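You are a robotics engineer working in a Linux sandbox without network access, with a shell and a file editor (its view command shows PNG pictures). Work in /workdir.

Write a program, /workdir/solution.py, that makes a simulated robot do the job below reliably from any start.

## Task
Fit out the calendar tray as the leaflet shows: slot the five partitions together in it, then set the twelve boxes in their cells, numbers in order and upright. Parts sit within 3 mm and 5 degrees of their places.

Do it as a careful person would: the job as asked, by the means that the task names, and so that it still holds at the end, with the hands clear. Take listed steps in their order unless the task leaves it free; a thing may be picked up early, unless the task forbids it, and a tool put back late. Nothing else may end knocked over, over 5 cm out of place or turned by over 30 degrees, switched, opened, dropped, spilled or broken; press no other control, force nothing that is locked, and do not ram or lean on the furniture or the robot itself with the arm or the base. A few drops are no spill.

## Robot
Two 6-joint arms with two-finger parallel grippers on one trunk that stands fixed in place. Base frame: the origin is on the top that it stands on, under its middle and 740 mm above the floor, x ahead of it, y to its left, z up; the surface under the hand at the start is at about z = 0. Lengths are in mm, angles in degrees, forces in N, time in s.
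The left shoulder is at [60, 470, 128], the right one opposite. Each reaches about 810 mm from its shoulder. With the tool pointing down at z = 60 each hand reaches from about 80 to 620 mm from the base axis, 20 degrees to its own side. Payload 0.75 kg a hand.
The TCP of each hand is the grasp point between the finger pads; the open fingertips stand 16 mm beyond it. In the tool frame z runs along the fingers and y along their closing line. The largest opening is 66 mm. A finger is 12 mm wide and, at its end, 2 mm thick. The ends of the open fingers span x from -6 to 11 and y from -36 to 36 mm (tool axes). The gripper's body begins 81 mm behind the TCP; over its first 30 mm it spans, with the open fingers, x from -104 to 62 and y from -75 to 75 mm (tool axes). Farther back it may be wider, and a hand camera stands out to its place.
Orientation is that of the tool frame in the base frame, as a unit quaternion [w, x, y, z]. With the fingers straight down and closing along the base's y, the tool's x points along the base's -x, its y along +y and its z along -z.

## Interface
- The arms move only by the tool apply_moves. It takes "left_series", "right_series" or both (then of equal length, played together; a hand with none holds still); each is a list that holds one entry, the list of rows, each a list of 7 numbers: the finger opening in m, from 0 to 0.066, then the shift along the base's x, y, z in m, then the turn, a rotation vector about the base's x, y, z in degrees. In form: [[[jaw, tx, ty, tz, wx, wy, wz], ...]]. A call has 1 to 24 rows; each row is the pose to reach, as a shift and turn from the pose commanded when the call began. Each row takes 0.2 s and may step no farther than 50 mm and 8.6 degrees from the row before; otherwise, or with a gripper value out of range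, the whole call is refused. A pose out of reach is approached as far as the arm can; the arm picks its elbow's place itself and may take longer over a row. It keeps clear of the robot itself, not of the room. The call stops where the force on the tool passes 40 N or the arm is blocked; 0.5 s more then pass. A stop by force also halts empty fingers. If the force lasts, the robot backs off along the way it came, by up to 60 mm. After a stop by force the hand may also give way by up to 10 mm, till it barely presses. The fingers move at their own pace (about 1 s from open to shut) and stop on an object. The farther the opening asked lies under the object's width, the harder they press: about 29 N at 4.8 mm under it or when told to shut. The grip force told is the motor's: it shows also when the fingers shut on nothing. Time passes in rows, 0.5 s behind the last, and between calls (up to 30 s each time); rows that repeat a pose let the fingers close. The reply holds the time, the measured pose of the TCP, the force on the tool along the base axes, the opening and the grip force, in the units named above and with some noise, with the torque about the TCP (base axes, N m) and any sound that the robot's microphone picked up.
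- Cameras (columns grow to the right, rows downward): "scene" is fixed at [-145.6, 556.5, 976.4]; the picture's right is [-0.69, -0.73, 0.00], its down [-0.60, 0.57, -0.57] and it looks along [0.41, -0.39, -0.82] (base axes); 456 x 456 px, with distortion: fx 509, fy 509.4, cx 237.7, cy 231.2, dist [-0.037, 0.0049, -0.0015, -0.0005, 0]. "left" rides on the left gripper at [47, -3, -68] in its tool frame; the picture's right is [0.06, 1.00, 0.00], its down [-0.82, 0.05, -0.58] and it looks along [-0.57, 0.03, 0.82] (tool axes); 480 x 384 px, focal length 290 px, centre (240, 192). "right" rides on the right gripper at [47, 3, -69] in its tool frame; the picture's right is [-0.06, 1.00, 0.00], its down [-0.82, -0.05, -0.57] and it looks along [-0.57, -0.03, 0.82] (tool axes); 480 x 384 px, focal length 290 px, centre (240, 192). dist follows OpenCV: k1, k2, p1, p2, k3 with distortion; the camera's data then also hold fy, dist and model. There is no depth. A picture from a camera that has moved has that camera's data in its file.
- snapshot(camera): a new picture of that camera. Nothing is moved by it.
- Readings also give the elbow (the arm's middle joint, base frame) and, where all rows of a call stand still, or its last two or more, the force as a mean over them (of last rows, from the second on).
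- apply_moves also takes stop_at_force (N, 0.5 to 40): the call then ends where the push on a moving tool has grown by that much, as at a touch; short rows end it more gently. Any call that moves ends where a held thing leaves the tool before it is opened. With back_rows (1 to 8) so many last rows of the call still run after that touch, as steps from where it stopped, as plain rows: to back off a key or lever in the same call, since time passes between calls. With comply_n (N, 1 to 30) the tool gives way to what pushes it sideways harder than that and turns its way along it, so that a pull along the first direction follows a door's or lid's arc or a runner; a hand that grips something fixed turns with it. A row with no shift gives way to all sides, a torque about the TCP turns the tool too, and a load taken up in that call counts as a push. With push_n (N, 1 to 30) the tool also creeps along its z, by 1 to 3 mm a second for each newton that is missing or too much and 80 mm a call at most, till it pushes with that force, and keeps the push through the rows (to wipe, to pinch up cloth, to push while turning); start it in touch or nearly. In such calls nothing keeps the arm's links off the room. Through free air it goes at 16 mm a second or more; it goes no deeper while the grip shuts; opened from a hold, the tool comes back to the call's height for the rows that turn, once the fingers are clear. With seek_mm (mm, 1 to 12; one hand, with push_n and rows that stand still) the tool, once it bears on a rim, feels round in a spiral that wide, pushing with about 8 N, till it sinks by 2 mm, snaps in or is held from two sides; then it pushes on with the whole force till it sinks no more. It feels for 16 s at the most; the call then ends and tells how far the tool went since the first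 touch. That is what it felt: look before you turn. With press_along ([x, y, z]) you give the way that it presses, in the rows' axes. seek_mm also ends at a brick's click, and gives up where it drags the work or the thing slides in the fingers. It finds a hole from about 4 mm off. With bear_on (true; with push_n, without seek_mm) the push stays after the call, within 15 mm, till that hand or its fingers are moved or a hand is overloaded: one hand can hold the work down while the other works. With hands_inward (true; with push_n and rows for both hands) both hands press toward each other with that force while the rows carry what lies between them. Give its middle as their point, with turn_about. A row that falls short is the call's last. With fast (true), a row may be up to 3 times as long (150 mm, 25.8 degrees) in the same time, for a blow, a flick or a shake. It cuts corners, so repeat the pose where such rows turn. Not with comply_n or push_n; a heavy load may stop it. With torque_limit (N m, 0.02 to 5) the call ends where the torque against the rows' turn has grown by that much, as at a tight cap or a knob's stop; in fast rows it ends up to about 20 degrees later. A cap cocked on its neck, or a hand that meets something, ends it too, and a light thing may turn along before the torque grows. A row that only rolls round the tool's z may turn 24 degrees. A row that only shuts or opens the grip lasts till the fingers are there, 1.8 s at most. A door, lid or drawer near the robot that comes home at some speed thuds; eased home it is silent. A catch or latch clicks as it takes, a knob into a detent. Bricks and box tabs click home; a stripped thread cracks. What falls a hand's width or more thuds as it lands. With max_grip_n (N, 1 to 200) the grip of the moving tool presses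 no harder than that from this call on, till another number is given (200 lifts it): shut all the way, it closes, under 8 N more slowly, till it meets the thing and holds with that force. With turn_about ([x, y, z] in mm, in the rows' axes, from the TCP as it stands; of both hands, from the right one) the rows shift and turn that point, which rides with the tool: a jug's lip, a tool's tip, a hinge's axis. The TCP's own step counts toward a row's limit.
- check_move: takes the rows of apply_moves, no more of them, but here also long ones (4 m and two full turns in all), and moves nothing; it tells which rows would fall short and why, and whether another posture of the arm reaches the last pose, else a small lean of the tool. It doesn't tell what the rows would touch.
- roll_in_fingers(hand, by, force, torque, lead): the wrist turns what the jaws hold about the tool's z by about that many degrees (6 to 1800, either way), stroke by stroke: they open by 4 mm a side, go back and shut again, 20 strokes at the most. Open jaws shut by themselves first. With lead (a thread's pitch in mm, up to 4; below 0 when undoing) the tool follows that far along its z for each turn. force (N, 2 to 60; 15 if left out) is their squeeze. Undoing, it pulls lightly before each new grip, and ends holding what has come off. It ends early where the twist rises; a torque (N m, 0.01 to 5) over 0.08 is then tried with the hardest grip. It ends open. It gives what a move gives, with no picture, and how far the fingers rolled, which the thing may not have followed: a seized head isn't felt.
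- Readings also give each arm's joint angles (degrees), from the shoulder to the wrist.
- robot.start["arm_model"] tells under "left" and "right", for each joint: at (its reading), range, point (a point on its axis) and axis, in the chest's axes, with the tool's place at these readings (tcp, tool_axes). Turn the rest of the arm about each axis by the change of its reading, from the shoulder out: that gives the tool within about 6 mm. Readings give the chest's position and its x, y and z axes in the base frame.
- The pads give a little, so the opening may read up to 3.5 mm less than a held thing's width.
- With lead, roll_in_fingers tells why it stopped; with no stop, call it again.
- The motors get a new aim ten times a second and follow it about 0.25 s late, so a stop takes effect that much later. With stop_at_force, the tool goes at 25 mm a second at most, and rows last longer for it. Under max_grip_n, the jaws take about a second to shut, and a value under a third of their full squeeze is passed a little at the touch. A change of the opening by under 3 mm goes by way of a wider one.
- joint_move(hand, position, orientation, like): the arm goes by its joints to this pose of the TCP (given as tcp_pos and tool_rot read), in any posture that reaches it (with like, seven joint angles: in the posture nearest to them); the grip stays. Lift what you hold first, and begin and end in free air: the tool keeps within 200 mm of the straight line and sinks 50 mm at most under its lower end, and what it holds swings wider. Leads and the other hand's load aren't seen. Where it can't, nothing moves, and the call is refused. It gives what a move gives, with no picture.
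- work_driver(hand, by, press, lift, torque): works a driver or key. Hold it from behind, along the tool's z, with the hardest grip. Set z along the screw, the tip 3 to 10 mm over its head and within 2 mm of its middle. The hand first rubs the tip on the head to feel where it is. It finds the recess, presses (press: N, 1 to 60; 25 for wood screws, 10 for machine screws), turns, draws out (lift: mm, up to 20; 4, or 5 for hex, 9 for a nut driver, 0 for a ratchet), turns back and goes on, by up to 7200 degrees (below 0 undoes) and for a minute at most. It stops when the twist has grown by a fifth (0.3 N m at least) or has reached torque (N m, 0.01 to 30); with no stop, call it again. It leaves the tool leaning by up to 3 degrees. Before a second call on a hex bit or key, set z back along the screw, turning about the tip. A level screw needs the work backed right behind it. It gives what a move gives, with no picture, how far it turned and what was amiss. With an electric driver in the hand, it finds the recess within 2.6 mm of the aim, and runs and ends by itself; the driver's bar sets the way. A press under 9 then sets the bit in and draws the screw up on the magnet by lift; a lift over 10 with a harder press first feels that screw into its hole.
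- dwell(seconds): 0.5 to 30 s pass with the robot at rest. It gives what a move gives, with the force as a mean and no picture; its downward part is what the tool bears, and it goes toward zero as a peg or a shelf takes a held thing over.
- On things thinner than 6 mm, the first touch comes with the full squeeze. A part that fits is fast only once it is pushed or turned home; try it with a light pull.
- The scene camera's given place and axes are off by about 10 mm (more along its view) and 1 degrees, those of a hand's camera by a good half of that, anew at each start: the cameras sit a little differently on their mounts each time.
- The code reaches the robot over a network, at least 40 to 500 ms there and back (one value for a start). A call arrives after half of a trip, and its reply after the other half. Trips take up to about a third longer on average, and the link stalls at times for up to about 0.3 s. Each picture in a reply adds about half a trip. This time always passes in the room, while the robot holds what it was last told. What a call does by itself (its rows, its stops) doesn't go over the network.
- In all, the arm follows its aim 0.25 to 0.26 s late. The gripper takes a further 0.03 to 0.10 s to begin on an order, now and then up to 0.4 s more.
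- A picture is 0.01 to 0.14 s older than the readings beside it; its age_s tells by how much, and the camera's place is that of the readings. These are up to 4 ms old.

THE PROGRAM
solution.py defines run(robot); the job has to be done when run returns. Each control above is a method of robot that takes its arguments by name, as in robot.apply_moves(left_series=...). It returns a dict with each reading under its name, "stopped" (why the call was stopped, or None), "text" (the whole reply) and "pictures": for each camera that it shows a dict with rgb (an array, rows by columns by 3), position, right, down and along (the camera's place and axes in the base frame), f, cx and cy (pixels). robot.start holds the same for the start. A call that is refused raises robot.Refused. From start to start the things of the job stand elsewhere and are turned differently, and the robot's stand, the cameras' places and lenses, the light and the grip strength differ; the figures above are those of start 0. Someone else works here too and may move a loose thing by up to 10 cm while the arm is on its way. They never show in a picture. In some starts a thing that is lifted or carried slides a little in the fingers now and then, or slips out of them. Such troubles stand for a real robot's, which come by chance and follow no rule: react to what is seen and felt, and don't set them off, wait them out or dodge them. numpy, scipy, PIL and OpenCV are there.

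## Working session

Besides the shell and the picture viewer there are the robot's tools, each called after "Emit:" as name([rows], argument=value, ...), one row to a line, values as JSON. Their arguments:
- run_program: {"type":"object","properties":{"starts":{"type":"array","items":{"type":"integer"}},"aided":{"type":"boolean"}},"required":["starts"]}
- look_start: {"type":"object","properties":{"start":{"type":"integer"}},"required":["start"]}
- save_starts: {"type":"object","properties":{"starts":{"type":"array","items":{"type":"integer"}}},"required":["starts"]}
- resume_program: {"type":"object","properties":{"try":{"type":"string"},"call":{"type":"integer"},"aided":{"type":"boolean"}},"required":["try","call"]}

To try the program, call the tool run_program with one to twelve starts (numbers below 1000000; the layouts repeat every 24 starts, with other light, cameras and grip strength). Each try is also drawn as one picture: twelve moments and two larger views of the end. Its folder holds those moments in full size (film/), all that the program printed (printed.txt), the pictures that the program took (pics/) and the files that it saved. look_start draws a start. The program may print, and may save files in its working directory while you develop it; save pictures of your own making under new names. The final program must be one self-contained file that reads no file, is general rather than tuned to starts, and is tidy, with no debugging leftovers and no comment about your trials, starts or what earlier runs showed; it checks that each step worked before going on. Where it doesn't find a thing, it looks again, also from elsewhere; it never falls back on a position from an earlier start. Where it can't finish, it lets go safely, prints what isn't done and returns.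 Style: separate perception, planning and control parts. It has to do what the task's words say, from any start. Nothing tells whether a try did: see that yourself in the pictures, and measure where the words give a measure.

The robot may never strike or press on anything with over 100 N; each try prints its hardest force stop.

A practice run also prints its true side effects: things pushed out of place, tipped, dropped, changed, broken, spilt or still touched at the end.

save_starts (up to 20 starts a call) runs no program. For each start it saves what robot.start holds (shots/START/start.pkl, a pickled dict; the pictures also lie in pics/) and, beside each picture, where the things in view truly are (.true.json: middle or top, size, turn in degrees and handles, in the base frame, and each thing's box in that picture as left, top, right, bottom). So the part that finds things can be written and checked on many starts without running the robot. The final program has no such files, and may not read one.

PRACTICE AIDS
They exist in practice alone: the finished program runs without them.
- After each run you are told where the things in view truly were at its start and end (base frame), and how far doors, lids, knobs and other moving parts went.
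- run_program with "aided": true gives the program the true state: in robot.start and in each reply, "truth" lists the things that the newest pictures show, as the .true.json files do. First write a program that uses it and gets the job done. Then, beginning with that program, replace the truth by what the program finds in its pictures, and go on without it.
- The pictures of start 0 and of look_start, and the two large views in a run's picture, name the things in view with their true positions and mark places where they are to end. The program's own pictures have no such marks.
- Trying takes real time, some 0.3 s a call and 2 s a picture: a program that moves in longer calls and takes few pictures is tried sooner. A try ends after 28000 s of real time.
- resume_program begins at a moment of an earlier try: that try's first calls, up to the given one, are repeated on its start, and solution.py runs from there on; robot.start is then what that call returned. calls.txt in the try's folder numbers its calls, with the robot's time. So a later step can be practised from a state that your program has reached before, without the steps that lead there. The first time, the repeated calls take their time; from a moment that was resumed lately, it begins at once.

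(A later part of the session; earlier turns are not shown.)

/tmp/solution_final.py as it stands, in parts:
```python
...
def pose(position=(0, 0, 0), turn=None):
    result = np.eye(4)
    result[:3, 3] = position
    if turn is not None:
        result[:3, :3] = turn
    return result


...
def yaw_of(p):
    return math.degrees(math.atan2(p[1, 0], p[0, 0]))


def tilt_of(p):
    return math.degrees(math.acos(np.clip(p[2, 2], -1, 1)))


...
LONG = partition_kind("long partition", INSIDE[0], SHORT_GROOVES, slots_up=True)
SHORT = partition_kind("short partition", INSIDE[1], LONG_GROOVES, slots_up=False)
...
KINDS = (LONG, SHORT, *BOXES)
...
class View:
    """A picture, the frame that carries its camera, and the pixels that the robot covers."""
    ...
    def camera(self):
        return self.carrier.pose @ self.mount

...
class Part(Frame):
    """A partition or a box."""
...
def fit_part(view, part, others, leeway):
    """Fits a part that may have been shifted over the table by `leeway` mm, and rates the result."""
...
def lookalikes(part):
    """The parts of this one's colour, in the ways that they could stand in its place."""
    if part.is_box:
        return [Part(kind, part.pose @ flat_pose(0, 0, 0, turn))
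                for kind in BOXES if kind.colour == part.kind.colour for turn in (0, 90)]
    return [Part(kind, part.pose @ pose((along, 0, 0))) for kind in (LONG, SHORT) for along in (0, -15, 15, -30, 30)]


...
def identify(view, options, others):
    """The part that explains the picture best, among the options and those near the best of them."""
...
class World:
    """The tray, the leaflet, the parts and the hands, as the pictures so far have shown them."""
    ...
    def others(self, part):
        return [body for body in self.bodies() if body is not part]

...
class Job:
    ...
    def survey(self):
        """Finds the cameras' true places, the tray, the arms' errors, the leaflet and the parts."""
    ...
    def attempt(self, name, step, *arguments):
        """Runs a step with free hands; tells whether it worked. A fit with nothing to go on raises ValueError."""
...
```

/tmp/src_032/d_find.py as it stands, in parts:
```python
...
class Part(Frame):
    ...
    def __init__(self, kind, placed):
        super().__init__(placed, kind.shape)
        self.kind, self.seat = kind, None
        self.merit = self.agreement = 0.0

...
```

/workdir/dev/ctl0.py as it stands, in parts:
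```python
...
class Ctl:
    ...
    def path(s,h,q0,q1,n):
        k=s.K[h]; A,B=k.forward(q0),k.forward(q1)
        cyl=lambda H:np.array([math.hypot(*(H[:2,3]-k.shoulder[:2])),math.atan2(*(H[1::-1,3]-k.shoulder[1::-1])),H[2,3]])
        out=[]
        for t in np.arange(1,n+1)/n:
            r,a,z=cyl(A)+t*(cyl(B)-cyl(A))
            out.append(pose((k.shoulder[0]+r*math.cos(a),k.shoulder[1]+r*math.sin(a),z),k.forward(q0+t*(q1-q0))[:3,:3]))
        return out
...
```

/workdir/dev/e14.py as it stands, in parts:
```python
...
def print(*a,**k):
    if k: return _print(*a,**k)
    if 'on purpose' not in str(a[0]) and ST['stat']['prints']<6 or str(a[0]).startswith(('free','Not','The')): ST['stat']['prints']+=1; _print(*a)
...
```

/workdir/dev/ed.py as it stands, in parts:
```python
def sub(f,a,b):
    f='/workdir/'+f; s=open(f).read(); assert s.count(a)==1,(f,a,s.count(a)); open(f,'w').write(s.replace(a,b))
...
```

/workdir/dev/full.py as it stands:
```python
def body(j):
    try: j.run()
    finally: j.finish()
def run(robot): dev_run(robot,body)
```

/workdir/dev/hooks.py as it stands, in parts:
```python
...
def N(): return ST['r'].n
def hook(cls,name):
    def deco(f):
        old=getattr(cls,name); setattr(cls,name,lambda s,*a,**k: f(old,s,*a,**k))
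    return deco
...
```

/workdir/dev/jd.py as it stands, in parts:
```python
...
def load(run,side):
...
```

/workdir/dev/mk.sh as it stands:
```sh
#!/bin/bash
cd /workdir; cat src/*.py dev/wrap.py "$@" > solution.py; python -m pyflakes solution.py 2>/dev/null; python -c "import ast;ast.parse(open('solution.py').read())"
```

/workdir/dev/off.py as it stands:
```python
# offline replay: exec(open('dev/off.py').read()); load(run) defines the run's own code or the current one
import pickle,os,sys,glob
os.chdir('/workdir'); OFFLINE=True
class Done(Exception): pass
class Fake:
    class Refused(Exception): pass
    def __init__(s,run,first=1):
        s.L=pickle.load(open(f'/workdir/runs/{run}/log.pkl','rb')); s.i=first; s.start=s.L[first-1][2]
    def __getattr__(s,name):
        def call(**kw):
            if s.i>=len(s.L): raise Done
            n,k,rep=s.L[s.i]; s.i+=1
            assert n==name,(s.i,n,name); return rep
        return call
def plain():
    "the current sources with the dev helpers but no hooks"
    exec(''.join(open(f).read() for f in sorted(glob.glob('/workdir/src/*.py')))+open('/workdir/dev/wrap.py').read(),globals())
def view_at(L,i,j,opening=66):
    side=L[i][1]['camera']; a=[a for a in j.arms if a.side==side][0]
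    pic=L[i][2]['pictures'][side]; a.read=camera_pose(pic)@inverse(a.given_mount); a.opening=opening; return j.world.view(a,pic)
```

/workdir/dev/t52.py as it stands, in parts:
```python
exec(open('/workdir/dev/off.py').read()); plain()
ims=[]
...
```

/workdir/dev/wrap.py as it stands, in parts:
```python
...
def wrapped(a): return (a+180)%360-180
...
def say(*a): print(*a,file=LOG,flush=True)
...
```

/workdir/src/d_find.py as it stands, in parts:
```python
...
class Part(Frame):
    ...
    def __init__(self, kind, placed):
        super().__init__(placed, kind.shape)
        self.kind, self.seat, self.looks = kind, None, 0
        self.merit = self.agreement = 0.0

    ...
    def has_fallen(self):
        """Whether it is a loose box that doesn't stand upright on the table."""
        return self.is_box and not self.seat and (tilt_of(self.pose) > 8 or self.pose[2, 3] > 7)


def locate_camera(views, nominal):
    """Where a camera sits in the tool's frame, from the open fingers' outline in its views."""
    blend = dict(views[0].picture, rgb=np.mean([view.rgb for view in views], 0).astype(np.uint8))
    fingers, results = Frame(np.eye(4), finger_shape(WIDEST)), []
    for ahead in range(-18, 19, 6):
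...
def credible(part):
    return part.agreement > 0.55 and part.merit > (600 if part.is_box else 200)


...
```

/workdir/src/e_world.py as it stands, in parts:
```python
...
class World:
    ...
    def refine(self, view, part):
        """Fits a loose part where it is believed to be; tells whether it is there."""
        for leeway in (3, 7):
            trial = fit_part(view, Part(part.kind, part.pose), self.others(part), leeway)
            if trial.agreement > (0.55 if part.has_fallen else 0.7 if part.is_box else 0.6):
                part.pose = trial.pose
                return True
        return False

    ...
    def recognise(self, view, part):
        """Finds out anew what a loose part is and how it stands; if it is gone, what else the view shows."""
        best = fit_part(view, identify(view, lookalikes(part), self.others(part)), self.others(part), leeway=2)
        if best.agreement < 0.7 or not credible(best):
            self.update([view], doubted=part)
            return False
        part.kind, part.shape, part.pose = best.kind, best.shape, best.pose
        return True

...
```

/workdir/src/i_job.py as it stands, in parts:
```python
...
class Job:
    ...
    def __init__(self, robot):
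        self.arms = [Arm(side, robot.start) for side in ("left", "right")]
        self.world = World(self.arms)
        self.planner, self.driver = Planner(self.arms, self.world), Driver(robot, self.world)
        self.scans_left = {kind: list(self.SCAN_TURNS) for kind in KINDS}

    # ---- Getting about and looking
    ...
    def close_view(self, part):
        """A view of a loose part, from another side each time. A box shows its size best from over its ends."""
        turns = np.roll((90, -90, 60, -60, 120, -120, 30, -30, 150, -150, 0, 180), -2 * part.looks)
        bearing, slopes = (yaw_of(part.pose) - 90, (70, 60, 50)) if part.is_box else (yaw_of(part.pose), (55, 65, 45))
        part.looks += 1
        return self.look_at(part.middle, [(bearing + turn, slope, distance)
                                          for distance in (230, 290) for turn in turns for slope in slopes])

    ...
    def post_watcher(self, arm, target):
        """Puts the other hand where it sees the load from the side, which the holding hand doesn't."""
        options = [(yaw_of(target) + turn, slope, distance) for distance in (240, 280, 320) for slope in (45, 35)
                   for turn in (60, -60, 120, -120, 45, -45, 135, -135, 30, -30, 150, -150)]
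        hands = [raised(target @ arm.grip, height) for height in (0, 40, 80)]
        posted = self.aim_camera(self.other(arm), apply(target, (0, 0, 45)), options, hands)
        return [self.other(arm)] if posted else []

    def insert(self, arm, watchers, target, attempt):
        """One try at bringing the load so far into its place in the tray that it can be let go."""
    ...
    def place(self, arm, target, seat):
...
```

```bash
cd /workdir && cat src/h_control.py; cat dev/ed.py dev/smoke.py
```

```text
# =====================================================================================
# Control
# =====================================================================================

class Trouble(Exception):
    """A step didn't work."""


Source = namedtuple("Source", "pose seat hand")


def tool_pose(reply, side):
    w, x, y, z = reply[f"{side}_tool_rot"]
    return pose(reply[f"{side}_tcp_pos"], Rotation.from_quat([x, y, z, w]).as_matrix())


def camera_pose(picture):
    axes = np.array([picture["right"], picture["down"], picture["along"]]).T
    return pose(picture["position"], Rotation.from_matrix(axes).as_matrix())


class Arm:
    """One arm: what it reads, where it is meant to be, what it was told for that, and what it holds."""

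    def __init__(self, side, start):
        self.side, self.sign = side, 1 if side == "right" else -1
        self.kinematics = Kinematics(start["arm_model"][side], start["chest position"])
        self.read, self.opening = tool_pose(start, side), start[f"{side}_opening"]
        self.given_mount = inverse(self.read) @ camera_pose(start["pictures"][side])
        self.mount, self.tint = self.given_mount, 0
        self.jaw, self.heading, self.bias = WIDEST, np.zeros(6), np.zeros(6)
        self.load = self.grip = self.width = self.source = None
        self.resume()

    @property
    def joints(self):
        return self.kinematics.solve(self.read)

    @property
    def holds(self):
        """Whether the shut fingers stand as far apart as they do on the load."""
        return self.load is not None and 0.8 * self.width - 1.5 < self.opening < self.width + 3

    def posed(self, x, y, z, yaw, lean):
        """A pose that is given for the right hand, mirrored for the left one."""
        return hand_pose(x, y * self.sign, z, yaw * self.sign, lean)

    def resume(self):
        """Goes on from where the arm stands, when its last command isn't known."""
        self.meant, self.trips = self.read, 0
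        self.told = self.command_for(self.read)

    def command_for(self, goal):
        """The command under which the arm moves on to a pose, in spite of its joints' sag and friction."""
        joints = self.kinematics.solve(goal)
        change = joints - self.kinematics.solve(self.meant)
        self.meant, self.heading = goal, np.where(np.abs(change) > 0.03, np.sign(change), self.heading)
        lever = math.sin(RAD * (joints[1] + self.kinematics.crank)) + math.sin(RAD * (joints[1] + joints[2]))
        sag = np.array([0, 0.9 * lever - 0.1, 0.33, 0, 0.05, 0])
        play = np.array([0.1, 0.23 + 0.6 * lever, 0.45, 0.12, 0.18, 0.15])
        return displaced(self.kinematics.forward(joints - sag + play * self.heading), self.bias)

    def learn_bias(self, gain):
        """Takes up a share of the miss that the arm shows in free air."""
        miss = gain * difference(self.read, self.meant)
        self.bias, self.meant = self.bias + miss, displaced(self.meant, -miss)

    def row(self, command):
        change = difference(self.told, command)
        return [self.jaw / 1000, *(change[:3] / 1000).tolist(), *change[3:].tolist()]


class Driver:
    """Moves the arms and takes the pictures."""

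    ROWS_A_CALL = 20
    BLOCKED_LAG = 7.0
    RUN_UP = np.array([0, 0.6, 0.6, 0, -1.2, 0])

    def __init__(self, robot, world):
        self.robot, self.world = robot, world

    def snapshot(self, arm):
        picture = self.robot.snapshot(camera=arm.side)["pictures"][arm.side]
        arm.read = camera_pose(picture) @ inverse(arm.given_mount)
        return picture

    def look(self, arm):
        return self.world.view(arm, self.snapshot(arm))

    def _play(self, paths, **limits):
        """Runs arms through poses in terms of their readings."""
        commands = {}
        for arm, path in paths.items():
            corners = [arm.told, *(arm.command_for(goal) for goal in path + path[-1:])]
            commands[arm] = [row for a, b in zip(corners, corners[1:]) for row in straight(a, b)]
        count = max(len(rows) for rows in commands.values())
        for first in range(0, count, self.ROWS_A_CALL):
            series, before = {}, {arm: arm.told for arm in commands}
            for arm, rows in commands.items():
                rows = (rows + rows[-1:] * count)[first:min(first + self.ROWS_A_CALL, count)]
                series[f"{arm.side}_series"], arm.told = [[arm.row(row) for row in rows]], rows[-1]
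            try:
                reply = self.robot.apply_moves(**series, **limits)
            except self.robot.Refused as refusal:
                for arm in paths:
                    arm.told, arm.meant = before[arm], arm.read
                raise Trouble(f"the move was refused: {refusal}") from refusal
            for arm in self.world.arms:
                arm.read, arm.opening = tool_pose(reply, arm.side), reply[f"{arm.side}_opening"]
            if reply["stopped"]:
                for arm in paths:
                    arm.resume()
                raise Trouble(f"the move was stopped: {reply['stopped']}")

    def _reading_for(self, arm, hand):
        return arm.kinematics.forward(self.world.calibration.joints(arm.side, arm.kinematics.within_reach(hand)))

    def travel(self, routes):
        """Takes arms through free air along routes of true poses."""
        self._play({arm: [self._reading_for(arm, hand) for hand in route] for arm, route in routes.items()})
        for arm in routes:
            arm.trips += 1
            arm.learn_bias(max(0.25, 1 / arm.trips))

    def _creep(self, arm, readings, pace):
        corners = [arm.meant, *readings]
        self._play({arm: [row for a, b in zip(corners, corners[1:]) for row in straight(a, b, pace)]})

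    def glide(self, arm, hands, pace=3.0):
        """Takes a hand through true poses by `pace` mm a row; it may bear on things."""
        self._creep(arm, [self._reading_for(arm, hand) for hand in hands], pace)

    def lower(self, arm, hand, heights, way=UP):
        """Comes straight down over a true pose through these heights; tells whether the way was free."""
        for height in heights:
            if self.held_up(arm):
                return False
            self.glide(arm, [shifted(hand, height * way)])
        return not self.held_up(arm)

    def home_in(self, arm, hand, heights, way=UP):
        """Comes down over a true pose in free air and corrects its aim at these heights.

        Shoulder and elbow take a run-up to each, so that they slide the same way as on the way ahead.
        """
        for height in heights:
            goal = self._reading_for(arm, shifted(hand, height * way))
            run_up = arm.kinematics.forward(arm.kinematics.solve(goal) - self.RUN_UP)
            self._creep(arm, [run_up, run_up, goal], pace=3)
            if height < heights[0] and self.held_up(arm):
                raise Trouble("something is in the way")
            arm.learn_bias(0.5)

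    def make_up_depth(self, arm):
        """Pushes on by as much as the hand has stayed over its aim, unless it is plainly blocked."""
        lag = arm.read[2, 3] - arm.meant[2, 3]
        if 1.5 < lag < self.BLOCKED_LAG:
            self._creep(arm, [raised(arm.meant, -min(lag, 4))], pace=1)

    def held_up(self, arm):
        return arm.read[2, 3] - arm.meant[2, 3] > self.BLOCKED_LAG

    def lift(self, arm, height):
        """Goes straight up from where the hand stands, slowly at first."""
        hand, arm.meant = self.world.hand(arm), arm.read
        self.glide(arm, [raised(hand, min(height, 10))])
        if height > 10:
            self.glide(arm, [raised(hand, height)], pace=6)

    def set_jaw(self, arm, opening, force=FULL_SQUEEZE):
        """Opens or shuts the fingers with the joints at ease; a gentle squeeze takes longer."""
        arm.jaw, arm.heading = opening, np.zeros(6)
        self._play({arm: [arm.meant] * (2 if force == FULL_SQUEEZE else 7)}, max_grip_n=force)
def sub(f,a,b):
    f='/workdir/'+f; s=open(f).read(); assert s.count(a)==1,(f,a,s.count(a)); open(f,'w').write(s.replace(a,b))
def between(f,a,b,new):
    f='/workdir/'+f; s=open(f).read(); i=s.index(a); k=s.index(b,i) if b else len(s); open(f,'w').write(s[:i]+new+s[k:])
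# replays the survey of an earlier run through solution.py
import pickle,os,runpy,sys
class Done(BaseException): pass
class Fake:
    class Refused(Exception): pass
    def __init__(s,run,n): s.L=pickle.load(open(f'/workdir/runs/{run}/log.pkl','rb'))[:n]; s.i=1; s.start=s.L[0][2]
    def __getattr__(s,name):
        def call(**kw):
            if s.i>=len(s.L) or s.L[s.i][0]!=name: sys.stdout.write(f'smoke: got to call {s.i}\n'); sys.stdout.flush(); os._exit(0)
            s.i+=1; return s.L[s.i-1][2]
        return call
os.makedirs('/tmp/smoke_start101',exist_ok=True); os.chdir('/tmp/smoke_start101')
runpy.run_path('/workdir/solution.py')['run'](Fake('022_start101',int(sys.argv[1]) if len(sys.argv)>1 else 110))
```

```bash
cd /workdir && cat > dev/t54.py <<'E'
import sys
exec(open('/workdir/dev/off.py').read()); plain()
def blurred(v,s):
    w=View(dict(v.picture,rgb=cv2.GaussianBlur(v.rgb,(0,0),s)),v.carrier,v.mount,v.tint); w.covered=v.covered; return w
R=[]
o1,o2=World.recognise,World.refine
def rec(s,v,p):
    if not p.is_box:
        a=[fit_part(w,identify(w,lookalikes(p),s.others(p)),s.others(p),leeway=2) for w in (v,blurred(v,.8))]
        R.append(('rec',p.kind.name[0],*[f'{x.kind.name[0]}{x.agreement:.2f}' for x in a]))
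    return o1(s,v,p)
def conf(s,v,p,old=World.confirm):
    if not p.is_box:
        a=[fit_part(w,Part(p.kind,p.pose),s.others(p),3) for w in (v,blurred(v,.8))]
        R.append(('ref',p.kind.name[0],*[f'{x.agreement:.2f}' for x in a]))
    return old(s,v,p)
World.recognise=rec; World.confirm=conf
for run in sys.argv[1:]:
    R.clear(); j=Job(Fake(run))
    try:
        j.survey()
        for k in (LONG,LONG,SHORT,SHORT,SHORT): j.attempt(k.name,j.fill,k)
    except (Done,AssertionError) as e: print('ended',repr(e))
    print(run,'| rec',' '.join('/'.join(r[2:]) for r in R if r[0]=='rec'),'| ref',' '.join('/'.join(r[2:]) for r in R if r[0]=='ref'),flush=True)
E
export OMP_NUM_THREADS=1 OPENBLAS_NUM_THREADS=1
(python dev/t54.py 035_start31{2,3,4,5,6,7} > /tmp/a.txt 2>&1 &  python dev/t54.py 035_start318 035_start319 035_start32{0,1,2,3} > /tmp/b.txt 2>&1; wait); cat /tmp/a.txt /tmp/b.txt
```

```text
035_start312 | rec l0.94/l0.93 l0.93/l0.93 s0.85/s0.74 s0.89/s0.87 s0.91/s0.88 | ref 0.83/0.62 0.73/0.58 1.00/1.00 0.99/1.00 1.00/1.00 0.99/1.00 1.00/1.00
035_start313 | rec l0.85/l0.77 l0.85/l0.82 s0.92/s0.90 s0.91/s0.65 s0.92/s0.87 | ref 1.00/0.99 1.00/0.98 1.00/1.00 1.00/1.00 1.00/1.00
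035_start314 | rec l0.91/l0.88 l0.93/l0.87 s0.78/s0.76 s0.83/s0.82 s0.81/s0.65 | ref 1.00/1.00 1.00/1.00 1.00/1.00 1.00/1.00 1.00/1.00
035_start315 | rec l0.93/l0.91 l0.96/l0.91 s0.89/s0.88 s0.92/s0.90 s0.93/s0.90 | ref 0.99/0.99 1.00/1.00 1.00/1.00 1.00/1.00 1.00/1.00 1.00/1.00 1.00/1.00
035_start316 | rec l0.92/l0.91 l0.90/l0.85 s0.95/s0.81 s0.93/s0.93 s0.93/s0.89 | ref 0.98/0.97 1.00/0.99 0.98/0.98 0.99/0.99 1.00/1.00 1.00/1.00
035_start317 | rec l0.91/l0.88 l0.88/l0.86 s0.89/s0.70 s0.89/s0.77 s0.89/s0.87 | ref 1.00/0.99 1.00/1.00 1.00/1.00 1.00/1.00 1.00/1.00 1.00/1.00 1.00/1.00
035_start318 | rec l0.92/l0.91 l0.95/l0.93 s0.91/s0.89 s0.91/s0.91 s0.92/s0.92 | ref 1.00/1.00 0.99/0.99 1.00/1.00 1.00/1.00 1.00/1.00
035_start319 | rec l0.92/l0.87 l0.98/l0.97 s0.88/s0.81 s0.94/s0.90 s0.95/s0.93 | ref 0.99/1.00 1.00/0.99 1.00/1.00 1.00/1.00 1.00/1.00 1.00/1.00
035_start320 | rec l0.96/l0.95 l0.89/l0.88 s0.89/s0.85 s0.91/s0.88 s0.86/s0.83 | ref 1.00/1.00 1.00/1.00 1.00/1.00 1.00/1.00 1.00/1.00
035_start321 | rec l0.92/l0.90 l0.93/l0.86 s0.72/s0.70 s0.81/s0.76 s0.76/s0.72 | ref 0.96/0.98 0.98/0.98 1.00/1.00 0.99/0.98 1.00/1.00 1.00/0.98 1.00/1.00
035_start322 | rec l0.94/l0.91 l0.93/l0.92 s0.88/s0.86 s0.91/s0.91 s0.90/s0.89 | ref 0.99/1.00 1.00/1.00 1.00/1.00 1.00/1.00 1.00/1.00
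035_start323 | rec l0.94/l0.95 l0.89/l0.84 s0.89/s0.87 s0.75/s0.75 s0.92/s0.91 | ref 1.00/1.00 1.00/1.00 1.00/0.99 1.00/1.00 1.00/1.00
```

```bash
cd /workdir && cat > dev/t55.py <<'E'
import glob,re,sys,numpy as np,collections
A=collections.defaultdict(list)
for f in sorted(sum((glob.glob(f'/workdir/runs/{r}_start*/dev.txt') for r in sys.argv[1:]),[])):
    kind=None; run=f.split('/')[-2]
    for l in open(f):
        m=re.match(r'== \[\d+\] (box|long|short)',l)
        if m: kind='box' if m[1]=='box' else 'part'
        m=re.match(r'\s+\[(\d+)\] (follow) ([-\d.]+) \[([^\]]*)\]',l) or re.match(r'\s+\[(\d+)\] (seated) (\w+).*? 2 \[([^\]]*)\]',l)
        if m:
            if m[2]=='follow' and m[3]!='3.0': continue
            v=np.array(m[4].split(),float).reshape(-1,2,2)
            tot=(v[:,0,0]@v[:,0,1])/max(v[:,0,1].sum(),1)
            k=kind if m[2]=='follow' else 'box' if m[3]=='box' else 'part'
            A[m[2],k,'all'].append((tot,run,m[1]))
            A[m[2],k,'view'].append((min([s for s,o in v[:,0] if o>=30],default=1),run,m[1]))
            A[m[2],k,'tray'].append((min([s for s,o in v[:,1] if o>=30],default=1),run,m[1]))
for k,v in sorted(A.items()):
    x=np.array([a[0] for a in v]); print(k,len(x),np.round(np.percentile(x,[0,1,5,25,50]),2),[(round(float(a),2),b[4:].replace('start',''),c) for a,b,c in sorted(v)[:5]])
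E
python dev/t55.py 022 034 035; grep -n "failed" src/*.py
```

```text
('follow', 'box', 'all') 319 [0.59 0.78 0.81 0.88 0.91] [(0.59, '313', '386'), (0.65, '322', '566'), (0.76, '322', '233'), (0.78, '110', '365'), (0.78, '323', '400')]
('follow', 'box', 'tray') 319 [0.05 0.68 0.78 0.88 0.93] [(0.05, '104', '986'), (0.06, '104', '991'), (0.61, '104', '1055'), (0.68, '316', '427'), (0.69, '104', '996')]
('follow', 'box', 'view') 319 [0.51 0.61 0.72 0.84 0.89] [(0.51, '313', '386'), (0.58, '323', '543'), (0.59, '322', '233'), (0.61, '100', '479'), (0.61, '105', '452')]
('follow', 'part', 'all') 325 [0.79 0.82 0.87 0.92 0.95] [(0.79, '106', '168'), (0.81, '321', '262'), (0.82, '106', '208'), (0.82, '315', '247'), (0.83, '318', '212')]
('follow', 'part', 'tray') 325 [0.68 0.75 0.8  0.86 0.9 ] [(0.68, '103', '167'), (0.73, '105', '234'), (0.74, '111', '204'), (0.75, '321', '262'), (0.77, '111', '269')]
('follow', 'part', 'view') 325 [0.62 0.73 0.79 0.86 0.92] [(0.62, '111', '269'), (0.69, '315', '259'), (0.72, '106', '168'), (0.73, '315', '247'), (0.75, '101', '230')]
('seated', 'box', 'all') 620 [0.53 0.66 0.77 0.9  0.94] [(0.53, '104', '2648'), (0.63, '314', '623'), (0.64, '320', '625'), (0.64, '100', '681'), (0.65, '313', '651')]
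('seated', 'box', 'tray') 620 [0.64 0.73 0.82 0.9  0.95] [(0.64, '104', '1037'), (0.66, '102', '256'), (0.67, '317', '569'), (0.69, '315', '416'), (0.7, '104', '1007')]
('seated', 'box', 'view') 620 [0.75 0.79 0.87 0.96 1.  ] [(0.75, '101', '572'), (0.75, '108', '321'), (0.75, '321', '520'), (0.76, '107', '325'), (0.76, '107', '646')]
('seated', 'part', 'all') 258 [0.65 0.8  0.93 0.97 0.98] [(0.65, '321', '269'), (0.78, '101', '243'), (0.8, '105', '241'), (0.81, '314', '216'), (0.87, '315', '266')]
('seated', 'part', 'tray') 258 [0.68 0.78 0.81 0.88 0.92] [(0.68, '314', '216'), (0.77, '321', '269'), (0.78, '105', '241'), (0.78, '111', '276'), (0.79, '111', '102')]
('seated', 'part', 'view') 258 [0.51 0.7  0.88 0.95 0.98] [(0.51, '321', '269'), (0.59, '101', '243'), (0.66, '105', '241'), (0.73, '314', '216'), (0.78, '313', '148')]
src/g_planning.py:124:        self.grips, self.failed = {kind: grips_of(kind) for kind in KINDS}, {kind: [] for kind in KINDS}
src/g_planning.py:143:        """The grips' own costs, higher for those like the ones that have just failed."""
src/g_planning.py:145:        unlike = [np.sum((hands - grip.hand)[:, :3, :3] ** 2, axis=(1, 2)) for grip in self.failed[kind]]
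src/i_job.py:349:        self.planner.failed[part.kind].append(move.grip)
src/i_job.py:352:        self.planner.failed[part.kind].clear()
src/i_job.py:370:            self.planner.failed[kind].append(move.grip)
src/i_job.py:373:            self.planner.failed[kind].clear()
```

```bash
cd /workdir && grep -E "follow|INSERT|TROUBLE|== " runs/035_start313/dev.txt | grep -A6 -B1 "\[386\]" | cut -c1-200; ls runs/035_start313/*follow*; grep -E "\[566\] follow" runs/035_start322/dev.txt | cut -c1-200; python -c "
import cv2,glob
f=sorted(glob.glob('/workdir/runs/035_start313/386follow*'))[0]; im=cv2.imread(f); cv2.imwrite('/workdir/view/t56.png',im); print(im.shape)"
```

```text
== [369] box 5 left from [107.24 -52.61] 58 to [319.43  53.5 ] seat grip [ 2.43  6.11 52.  ] w 14.0 lean 6 tilt 1 -> 0
  [386] follow 3.0 [  0.51  79.25   0.94 182.13   0.78  35.78   0.93 143.01] slid [ 1.08 -0.16 -0.99  0.4  -1.6   0.09] rel [ 0.93  3.06 59.21  6.42 -7.18  0.44]
  [386] follow 7.0 [  0.71  80.68   0.94 182.05   0.86  36.7    0.93 143.25] slid [ 0.09 -0.1  -0.07  0.19 -1.39  0.6 ] rel [-0.11  3.11 59.73  6.12 -7.06  0.94]
== [401] box 6 right from [ 170.79 -214.62] 80 to [319.72  -0.5 ] seat grip [ 1.29  5.45 52.  ] w 14.0 lean 5 tilt 0 -> 0
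  [417] follow 3.0 [  0.92  91.02   0.97 211.16   1.    33.12   0.83 215.8 ] slid [ 1.17  0.44  0.25  0.4  -1.01 -2.13] rel [ 2.54  0.01 57.55  5.87  3.05 -2.41]
== [432] box 7 left from [151.84 214.92] -47 to [320.03 -59.5 ] seat grip [-3.36  5.   51.8 ] w 14.0 lean 15 tilt 1 -> 0
  [448] follow 3.0 [  0.93  63.06   0.98 261.4    0.8   49.86   0.88 213.85] slid [-0.64 -1.03 -0.33 -0.45  0.82  0.14] rel [-4.33  1.71 57.34  4.64 -2.9   0.17]
== [465] box 8 left from [197.86 301.22] 76 to [179.88 -30.74] table grip [-3.27  7.11 52.  ] w 14.0 lean 5 tilt 0 -> 0
  [479] follow 3.0 [ 1.   80.87  0.93 88.84] slid [-0.9   0.34 -0.54  0.15 -0.04  0.14] rel [-0.46  0.05 53.91 -0.13 -0.06  0.39]
runs/035_start313/386follow3.png
  [566] follow 3.0 [  0.65  80.4    0.99 106.33] slid [-0.01 -2.42 -3.24 -2.16 -0.23 -0.61] rel [ 0.58 -1.07 51.41 -2.09 -0.34 -0.52]
(768, 1920, 3)
```

View /workdir/view/t56.png

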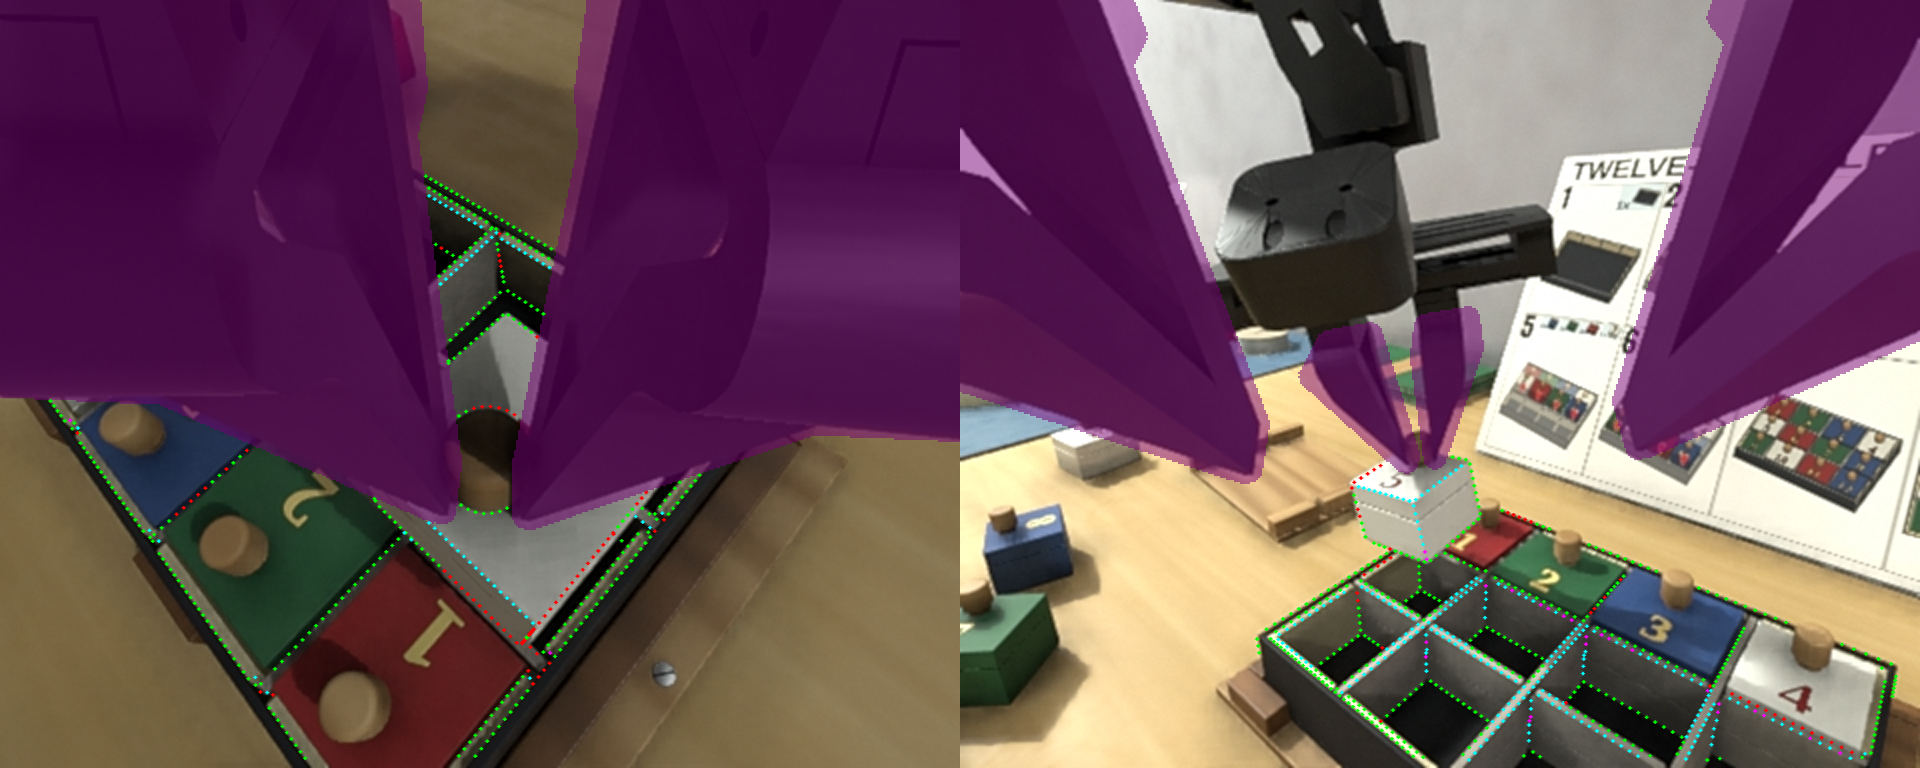

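```bash
cd /workdir && cp -r src /tmp/src_036 && python - <<'E'
import sys; sys.path.insert(0,'dev')
from ed import sub
sub('src/d_find.py',"self.kind, self.seat, self.looks = kind, None, 0","self.kind, self.seat = kind, None")
sub('src/d_find.py','''        return self.is_box and not self.seat and (tilt_of(self.pose) > 8 or self.pose[2, 3] > 7)
''','''        return self.is_box and not self.seat and (tilt_of(self.pose) > 8 or self.pose[2, 3] > 7)

    @property
    def needed_agreement(self):
        """The share of its outline that a close view has to confirm; a rack hides and shades a partition's foot."""
        return 0.55 if self.has_fallen else 0.7 if self.is_box else 0.6
''')
sub('src/e_world.py',"if trial.agreement > (0.55 if part.has_fallen else 0.7 if part.is_box else 0.6):","if trial.agreement > part.needed_agreement:")
sub('src/e_world.py',"if best.agreement < 0.7 or not credible(best):","if best.agreement < part.needed_agreement or not credible(best):")
sub('src/i_job.py',"""        self.scans_left = {kind: list(self.SCAN_TURNS) for kind in KINDS}
""","""        self.scans_left, self.looked_at = {kind: list(self.SCAN_TURNS) for kind in KINDS}, []
""")
sub('src/i_job.py','''        """A view of a loose part, from another side each time. A box shows its size best from over its ends."""
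        turns = np.roll((90, -90, 60, -60, 120, -120, 30, -30, 150, -150, 0, 180), -2 * part.looks)
        bearing, slopes = (yaw_of(part.pose) - 90, (70, 60, 50)) if part.is_box else (yaw_of(part.pose), (55, 65, 45))
        part.looks += 1
''','''        """A view of a loose part, from another side with each look at its place.

        A box shows its size best from over its ends.
        """
        earlier = sum(np.linalg.norm(part.middle - point) < 20 for point in self.looked_at)
        self.looked_at.append(part.middle)
        turns = np.roll((90, -90, -60, 60, 120, -120, -30, 30, 150, -150, 0, 180), -2 * earlier)
        bearing, slopes = (yaw_of(part.pose) - 90, (70, 60, 50)) if part.is_box else (yaw_of(part.pose), (55, 65, 45))
''')
sub('src/i_job.py','''        """Puts the other hand where it sees the load from the side, which the holding hand doesn't."""
        options = [(yaw_of(target) + turn, slope, distance) for distance in (240, 280, 320) for slope in (45, 35)
                   for turn in (60, -60, 120, -120, 45, -45, 135, -135, 30, -30, 150, -150)]
''','''        """Puts the other hand where it sees the load from the side, and elsewhere with each try at that load."""
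        tries = len(self.planner.failed[arm.load.kind])
        turns = np.roll((60, -60, 120, -120, 45, -45, 135, -135, 30, -30, 150, -150), 2 - 2 * tries)
        options = [(yaw_of(target) + turn, slope, distance)
                   for distance in (240, 280, 320) for slope in (45, 35) for turn in turns]
''')
E
grep -n "\.looks" src/*.py dev/hooks.py dev/wrap.py; cat src/g_planning.py
```

```text
# =====================================================================================
# Planning: grips, routes and viewpoints
# =====================================================================================

PINCH = np.array([3.0, 0.0, 9.0])
TRAVEL_HEIGHT = 82.0
CLUTTER_HEIGHT = FLOOR + KNOB_TOP
ROW_SHIFT, ROW_TURN = 42.0, 7.5
SHORT_OF_WALL, SWAY = 1.0, 3.5
FULL_SQUEEZE, GENTLE_SQUEEZE = 200, 9

Grip = namedtuple("Grip", "hand width force cost")
Move = namedtuple("Move", "arm grip target seat")


def gap_for(width):
    """The opening with which the fingers come and go."""
    return min(WIDEST, width + 16)


def grips_of(kind):
    """The hand's poses in a part's frame: low on a box's knob, or on a partition's upper edge."""
    leans = range(-30, 31, 5)
    if kind.is_box:
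        options = [(0, KNOB_AT, BOX_HEIGHT + 8 + abs(lean) / 17, yaw, lean)
                   for yaw in range(0, 360, 10) for lean in leans]
    else:
        spots = (-45, -30, -15, 0, 15, 30, 45) if kind is LONG else (-50, -6, 0, 6, 50)
        options = [(x, 0, CARD_HEIGHT - (13 if kind is SHORT and abs(x) > 20 else 17), yaw, lean)
                   for x in spots for yaw in (0, 180) for lean in leans]
    return [Grip(hand_pose(x, y, z, yaw, lean) @ pose(-PINCH), 2 * KNOB_RADIUS if kind.is_box else CARD,
                 FULL_SQUEEZE, abs(x) / 30 + ((lean + 5) / 21) ** 2) for x, y, z, yaw, lean in options]


def body_grips(kind):
    """The hand's poses from all round a box, across its sides or across lid and bottom beside the knob.

    Its card would give under a full squeeze.
    """
    holds = [(flat_pose(0, 0, BOX_HEIGHT / 2, yaw), kind.size[1 if yaw % 180 == 0 else 0], back)
             for yaw in range(0, 360, 90) for back in (0, 6, 12)]
    holds += [(pose((x, y, BOX_HEIGHT / 2), rotation((roll, 0, 0))), BOX_HEIGHT, 0)
              for x, y in ((0, -8), (-13, -5), (13, -5)) for roll in (90, -90)]
    return [Grip(at @ hand_pose(0, 0, 0, 0, lean) @ pose(-PINCH - (0, 0, back)), width, GENTLE_SQUEEZE, back / 8)
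            for at, width, back in holds for lean in range(-180, 180, 10)]


def approach(hand):
    """The way up from a grip along which open fingers stay beside what they straddle."""
    closing = hand[:3, 1]
    return unit(UP - closing[2] * closing)


def standing(placed, shape):
    """The pose, raised or lowered till the shape touches the table."""
    return raised(placed, -apply(placed, np.concatenate([solid.corners for solid in shape]))[:, 2].min())


def edge_points(shape, spacing):
    edges = np.concatenate([solid.edges for solid in shape])
    return np.concatenate([np.linspace(a, b, 2 + int(np.linalg.norm(b - a) / spacing))[:-1] for a, b in edges])


def in_rows(way):
    """Cuts a way, given as a function of the shares done, into steps that fit a row each."""
    trial = way(np.linspace(0, 1, 7))
    steps = np.array([difference(a, b) for a, b in zip(trial, trial[1:])]).reshape(-1, 2, 3)
    count = math.ceil(len(steps) * np.max(np.linalg.norm(steps, axis=2) / (ROW_SHIFT, ROW_TURN)) + 1e-6)
    return way(np.arange(1, count + 1) / count)


def straight(start, goal, pace=ROW_SHIFT):
    """The rows from one pose to another, `pace` mm long at most and with turns to match."""
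    change = difference(start, goal)
    limits = pace, min(ROW_TURN, pace / 3)
    count = max(1, math.ceil(np.max(np.linalg.norm(change.reshape(2, 3), axis=1) / limits)))
    return [displaced(start, change * (i + 1) / count) for i in range(count)]


def entry_path(kind, target, toward, wrist):
    """A part's poses on its way into the tray, the first just over it and the last well inside.

    It goes in with one end or corner first, a little short of the wall. The wrist alone then
    swings it to that wall, so that the wall and not the aim decides where the rest comes down.
    A partition also sways as it sinks, so that its other end finds its groove.
    """
    way = np.sign(apply(inverse(target), toward)) * (1, kind.is_box, 0)
    lip, rise, first, lean_on = (CARD_HEIGHT - BOX_BEVEL, 4, 1.5, 1.5) if kind.is_box else (RIM - FLOOR, 10, 3, 1.2)
    tilt = np.cross((0, 0, 1), way * rise / kind.size) / RAD
    swung = tilt - np.cross((0, 0, 1), way * (SHORT_OF_WALL + lean_on) / wrist[2]) / RAD
    stages = [(-SHORT_OF_WALL, 0, -6, tilt), (-SHORT_OF_WALL, 0, first, tilt), (lean_on, 0, first + 2, swung)]
    if kind.is_box:
        stages += [(lean_on, 0, 12, swung), (0, 0, 14, np.zeros(3))]
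    else:
        stages += [(lean_on, aside, depth, swung + (aside / wrist[2] / RAD, 0, 0))
                   for aside, depth in zip([SWAY, -SWAY] * 4 + [0], np.linspace(6, 15, 9))]
    return [target @ pose(way * along + (0, aside, lip - depth)) @ turned_about(way * kind.size / 2, turn)
            for along, aside, depth, turn in stages]


class Obstacles:
    """The faces of many convex solids, to measure how far points keep from them."""

    def __init__(self, bodies):
        solids = [(body.pose, solid) for body in bodies for solid in body.shape]
        self.normals = np.concatenate([solid.normals @ placed[:3, :3].T for placed, solid in solids])
        self.offsets = np.concatenate([solid.offsets + solid.normals @ placed[:3, :3].T @ placed[:3, 3]
                                       for placed, solid in solids])
        self.starts = np.cumsum([0] + [len(solid.offsets) for _, solid in solids[:-1]])

    def distance(self, points):
        return np.maximum.reduceat(points @ self.normals.T - self.offsets, self.starts, axis=1).min()


class Planner:
    """Chooses how the arms take, carry and watch the parts. All poses are true ones."""

    BODY_POINTS = edge_points(GRIPPER_BODY, 30)

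    def __init__(self, arms, world):
        self.arms, self.world = arms, world
        self.grips, self.failed = {kind: grips_of(kind) for kind in KINDS}, {kind: [] for kind in KINDS}

    def _slack(self, arm, hands):
        return arm.kinematics.slack(self.world.calibration.joints(arm.side, hands))

    def _obstacles(self, arm, beside=None, hands=(), more=()):
        """All that an arm must keep clear of, save one part; `hands` are poses of the other hand."""
        bodies = [body for body in self.world.bodies() if body not in (beside, arm.load)]
        gripper = GRIPPER_BODY + finger_shape(WIDEST)
        return Obstacles([*bodies, *self.world.surroundings(), *(Frame(hand, gripper) for hand in hands), *more])

    def _room(self, arm, hand, points, obstacles, floor=CLUTTER_HEIGHT):
        """How far the given points of the hand, and with a margin the bulk of the arm, keep clear."""
        body = apply(hand, self.BODY_POINTS)
        forearm = np.linspace(*arm.kinematics.joint_places(arm.kinematics.solve(hand))[1:], 6)
        return min(obstacles.distance(apply(hand, points)), obstacles.distance(body) - 8,
                   body[:, 2].min() - floor - 8, obstacles.distance(forearm) - 50)

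    def _grip_costs(self, kind, grips):
        """The grips' own costs, higher for those like the ones that have just failed."""
        hands = np.array([grip.hand for grip in grips])
        unlike = [np.sum((hands - grip.hand)[:, :3, :3] ** 2, axis=(1, 2)) for grip in self.failed[kind]]
        return np.array([grip.cost for grip in grips]) + sum(np.exp(-each) for each in unlike)

    def _costs(self, arm, kind, places):
        """For each of these places of a part and each grip, how awkward it is; infinite if out of reach.

        A stretched elbow counts against a grip: it makes the hand's height uncertain.
        """
        hands = np.asarray(places)[:, None] @ np.array([grip.hand for grip in self.grips[kind]])
        joints = self.world.calibration.joints(arm.side, hands)
        slack = np.minimum(arm.kinematics.slack(joints), self._slack(arm, raised(hands, TRAVEL_HEIGHT)))
        stretch = np.maximum(0, 68 - joints[..., 2]) / 14
        costs = self._grip_costs(kind, self.grips[kind]) + 2 * np.exp(-slack / 8) + stretch ** 2
        return np.where(slack > 3, costs, np.inf)

    def _leg(self, part, start, target):
        """The best cost, arm and grip that take a part from one place to another; None if there is none."""
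        costs = np.array([self._costs(arm, part.kind, [start, target]).sum(0) for arm in self.arms])
        fingers = edge_points(finger_shape(gap_for(self.grips[part.kind][0].width)), 5)
        obstacles = self._obstacles(self.arms[0], beside=part)
        for side, index in zip(*np.unravel_index(np.argsort(costs, axis=None), costs.shape)):
            arm, grip = self.arms[side], self.grips[part.kind][index]
            if np.isinf(costs[side, index]):
                break
            if all(self._room(arm, raised(end @ grip.hand, 2), fingers, obstacles) > 2.5 for end in (start, target)):
                return costs[side, index], arm, grip
        return None

    def _stopovers(self, part, seat):
        """Where a part may wait for a new grip: a partition in free grooves, a box on the bare table."""
        if not part.is_box:
            return [(self.world.place_of(other), other) for other in self.world.free_seats([part.kind])
                    if other is not seat]
        return [(flat_pose(x, y, 0, yaw), None) for x, y in self.world.bare_spots(part) for yaw in range(0, 360, 30)]

    def next_move(self, part, seat):
        """Takes a part to its seat if one easy grip does it, or else to a stopover; None if nothing does."""
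        target = self.world.place_of(seat)
        direct = self._leg(part, part.pose, target)
        best, bar = (Move(*direct[1:], target, seat), direct[0] - 3) if direct else (None, np.inf)
        stopovers = self._stopovers(part, seat) if bar > 0 else []
        if stopovers:
            places = [part.pose, target] + [place for place, _ in stopovers]
            costs = np.array([self._costs(arm, part.kind, places) for arm in self.arms])
            totals = sum((costs[:, end, None] + costs[:, 2:]).min((0, 2)) for end in (0, 1))
            totals += [np.linalg.norm(place[:2, 3] - target[:2, 3]) / 1000 for place, _ in stopovers]
            for index in np.argsort(totals)[:40]:
                if totals[index] >= bar:
                    break
                place, groove = stopovers[index]
                first, second = self._leg(part, part.pose, place), self._leg(part, place, target)
                if first and second and first[0] + second[0] < bar:
                    return Move(*first[1:], place, groove)
        return best

    def _clear(self, arm, hand, grip, obstacles):
        """Whether open fingers can come down to a pose that may lean far, and close there."""
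        fingers = edge_points(finger_shape(gap_for(grip.width)), 6)
        way = [shifted(hand, height * approach(hand)) for height in (0, 20, 50)]
        return (self._slack(arm, np.array(way)).min() > 4 and apply(hand, fingers)[:, 2].min() > 4
                and all(self._room(arm, each, fingers, obstacles, RACK_HEIGHT) > 2 for each in way))

    def _set_downs(self, arm, grip, lean, part):
        """The poses of a part on bare table in which it is held with this lean of the hand, the easiest first."""
        places = np.array([standing(hand_pose(0, 0, 0, yaw, lean) @ inverse(grip.hand), part.shape)
                           for yaw in range(0, 360, 30)])
        places[:, :2, 3] = -places[:, :2, 2] * BOX_HEIGHT / 2
        places = np.concatenate([shifted(places, (*spot, 0)) for spot in self.world.bare_spots(part)] or [places[:0]])
        slack = np.minimum(*(self._slack(arm, raised(places @ grip.hand, height)) for height in (0, TRAVEL_HEIGHT)))
        return [places[index] for index in np.argsort(-slack)[:40] if slack[index] > 8]

    def righting(self, part):
        """Takes a fallen box to bare table, as nearly upright as one grip can turn it; None if none holds it."""
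        grips, options = self.grips[part.kind][::2] + body_grips(part.kind), []
        for grip, cost in zip(grips, self._grip_costs(part.kind, grips)):
            steep, roll = 180 - tilt_of(part.pose @ grip.hand), abs((part.pose @ grip.hand)[2, 1]) / RAD
            if steep < 48 and roll < 41:
                for lean in (0, -15, 15, -30, 30, 42):
                    tilt = tilt_of(hand_pose(0, 0, 0, 0, lean) @ inverse(grip.hand))
                    strain = (steep / 25) ** 2 + (lean / 25) ** 2 + roll / 12
                    options.append((cost + tilt / 12 + 10 * (tilt > 33) + strain, grip, lean))
        obstacles = self._obstacles(self.arms[0], beside=part, more=[Frame(part.pose, part.shape[1:])])
        for _, grip, lean in sorted(options, key=lambda option: option[0]):
            for arm in self.arms:
                if self._clear(arm, part.pose @ grip.hand, grip, obstacles):
                    for place in self._set_downs(arm, grip, lean, part):
                        if self._clear(arm, place @ grip.hand, grip, obstacles):
                            return Move(arm, grip, place, None)
        return None

    def awkwardness(self, part):
        return min(self._costs(arm, part.kind, [part.pose]).min() for arm in self.arms)

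    def can_place(self, arm, target):
        """Whether an arm can bring its load to a place, as it now sits in the fingers."""
        hand, fingers = target @ arm.grip, edge_points(finger_shape(arm.opening), 5)
        return (self._slack(arm, np.array([hand, raised(hand, 40)])).min() > -3
                and self._room(arm, hand, fingers, self._obstacles(arm), floor=RACK_HEIGHT) > -2)

    def entry(self, arm, target, attempt):
        """The load's way into the tray; the end near the shoulder leads, save in every third attempt."""
        shoulder, wrist = arm.kinematics.shoulder, apply(arm.grip, (0, 0, -arm.kinematics.lengths[2]))
        near, far = (entry_path(arm.load.kind, target, toward, wrist)
                     for toward in (shoulder, 2 * target[:3, 3] - shoulder))
        return far if attempt % 3 == 2 and self._slack(arm, raised(far[0] @ arm.grip, 40)) > 1 else near

    def pressing(self, part, target):
        """The arm, and its pose at the end, that presses a part's highest end home with shut fingers."""
        if part.is_box:
            spot, yaws = (0, KNOB_AT, KNOB_TOP), range(0, 360, 30)
        else:
            spot, yaws = (math.copysign(part.kind.size[0] / 2 - 30, part.pose[2, 0]), 0, CARD_HEIGHT), (90, -90)
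        fingers = edge_points(finger_shape(0), 5)
        for lean, yaw, arm in itertools.product((0, -10, 10, -20, 20), yaws, self.arms):
            hand = target @ hand_pose(*spot, yaw, lean) @ pose(-FINGERTIP)
            if (self._slack(arm, np.array([hand, raised(hand, TRAVEL_HEIGHT)])).min() > 5
                    and self._room(arm, raised(hand, 2), fingers, self._obstacles(arm, beside=part)) > 1):
                return arm, hand
        return None, None

    def _carried_points(self, arm):
        points = edge_points(finger_shape(arm.opening), 12)
        if arm.load:
            points = np.vstack([points, apply(inverse(arm.grip), edge_points(arm.load.shape[:1], 20)),
                                apply(inverse(arm.grip), edge_points(arm.load.shape, 300))])
        return points

    def aloft(self, arm, hand, height=TRAVEL_HEIGHT):
        """The pose lifted, if need be, till the fingers and their load are at this height."""
        return raised(hand, max(0, height - apply(hand, self._carried_points(arm))[:, 2].min()))

    def _ways(self, arm, start, goal):
        """Ways over everything between two poses, the plainest first."""
        kinematics = arm.kinematics
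        for extra, hubs in itertools.product((0, 30, 70), ((), (1,), (0,), (0, 1))):
            ends = [kinematics.within_reach(self.aloft(arm, hand, TRAVEL_HEIGHT + extra))
                    for hand in (start, raised(goal, 10))]
            corners = [ends[0], *(self._at_hub(arm, ends[end]) for end in hubs), ends[1]]
            way = ends[:1] + [kinematics.within_reach(hand) for a, b in zip(corners, corners[1:])
                              for hand in in_rows(lambda shares: kinematics.sweep(a, b, shares))]
            if self._slack(arm, np.array(way)).min() > min(0, self._slack(arm, start)) - 1:
                yield way

    def route(self, arm, goal):
        """The rows that lift the hand, take it over everything and lower it to the goal; None if blocked."""
        if self._slack(arm, goal) < 0:
            return None
        start, points = self.world.hand(arm), self._carried_points(arm)
        obstacles = self._obstacles(arm, hands=[self.world.hand(other) for other in self.arms if other is not arm])
        for margin in (12, 4):
            for way in self._ways(arm, start, goal):
                at_first, at_last = (self._room(arm, hand, points, obstacles) - 2 for hand in (way[0], way[-1]))
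                needed = min(margin, at_first, max(at_last, 0))
                if all(self._room(arm, hand, points, obstacles) > needed for hand in way):
                    return straight(start, way[0]) + way[1:] + straight(way[-1], goal)
        return None

    @staticmethod
    def _at_hub(arm, hand):
        """The hand as it is turned on the wrist, drawn back to the open space before the shoulder."""
        joints = arm.kinematics.solve(hand)
        hub = arm.kinematics.forward(np.array([min(joints[0], 35), 0, 85, *joints[3:]]))
        return arm.kinematics.within_reach(raised(hub, max(hand[2, 3], 170) - hub[2, 3]))

    def viewpoint(self, arm, point, options, hands=()):
        """The first of the options (bearing, slope, distance) from which an open hand can look at a point."""
        obstacles, fingers = self._obstacles(arm, hands=hands), edge_points(finger_shape(WIDEST), 12)
        for bearing, slope, distance in options:
            turn = hand_pose(0, 0, 0, bearing, 72 - slope)[:3, :3]
            camera = point - distance * rotation((0, 0, bearing)) @ rotation((0, slope, 0))[:, 0]
            hand = pose(camera - turn @ arm.mount[:3, 3], turn)
            if (self._slack(arm, hand) > 8 and self.aloft(arm, hand)[2, 3] == hand[2, 3]
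                    and self._room(arm, hand, fingers, obstacles) > 25):
                yield hand
```

```bash
cd /workdir && cat >> dev/hooks.py <<'E'
@hook(Job,'close_view')
def _(old,s,p):
    v=old(s,p); d=p.middle-v.camera[:3,3]
    say(f'  [{N()}] close view',p.kind.name,v.side,'turn',round(wrapped(np.degrees(np.arctan2(d[1],d[0]))-yaw_of(p.pose)+90*p.is_box))); return v
E
dev/mk.sh dev/hooks.py dev/full.py; awk 'length>120' src/*.py | wc -l
```

```text
0
```

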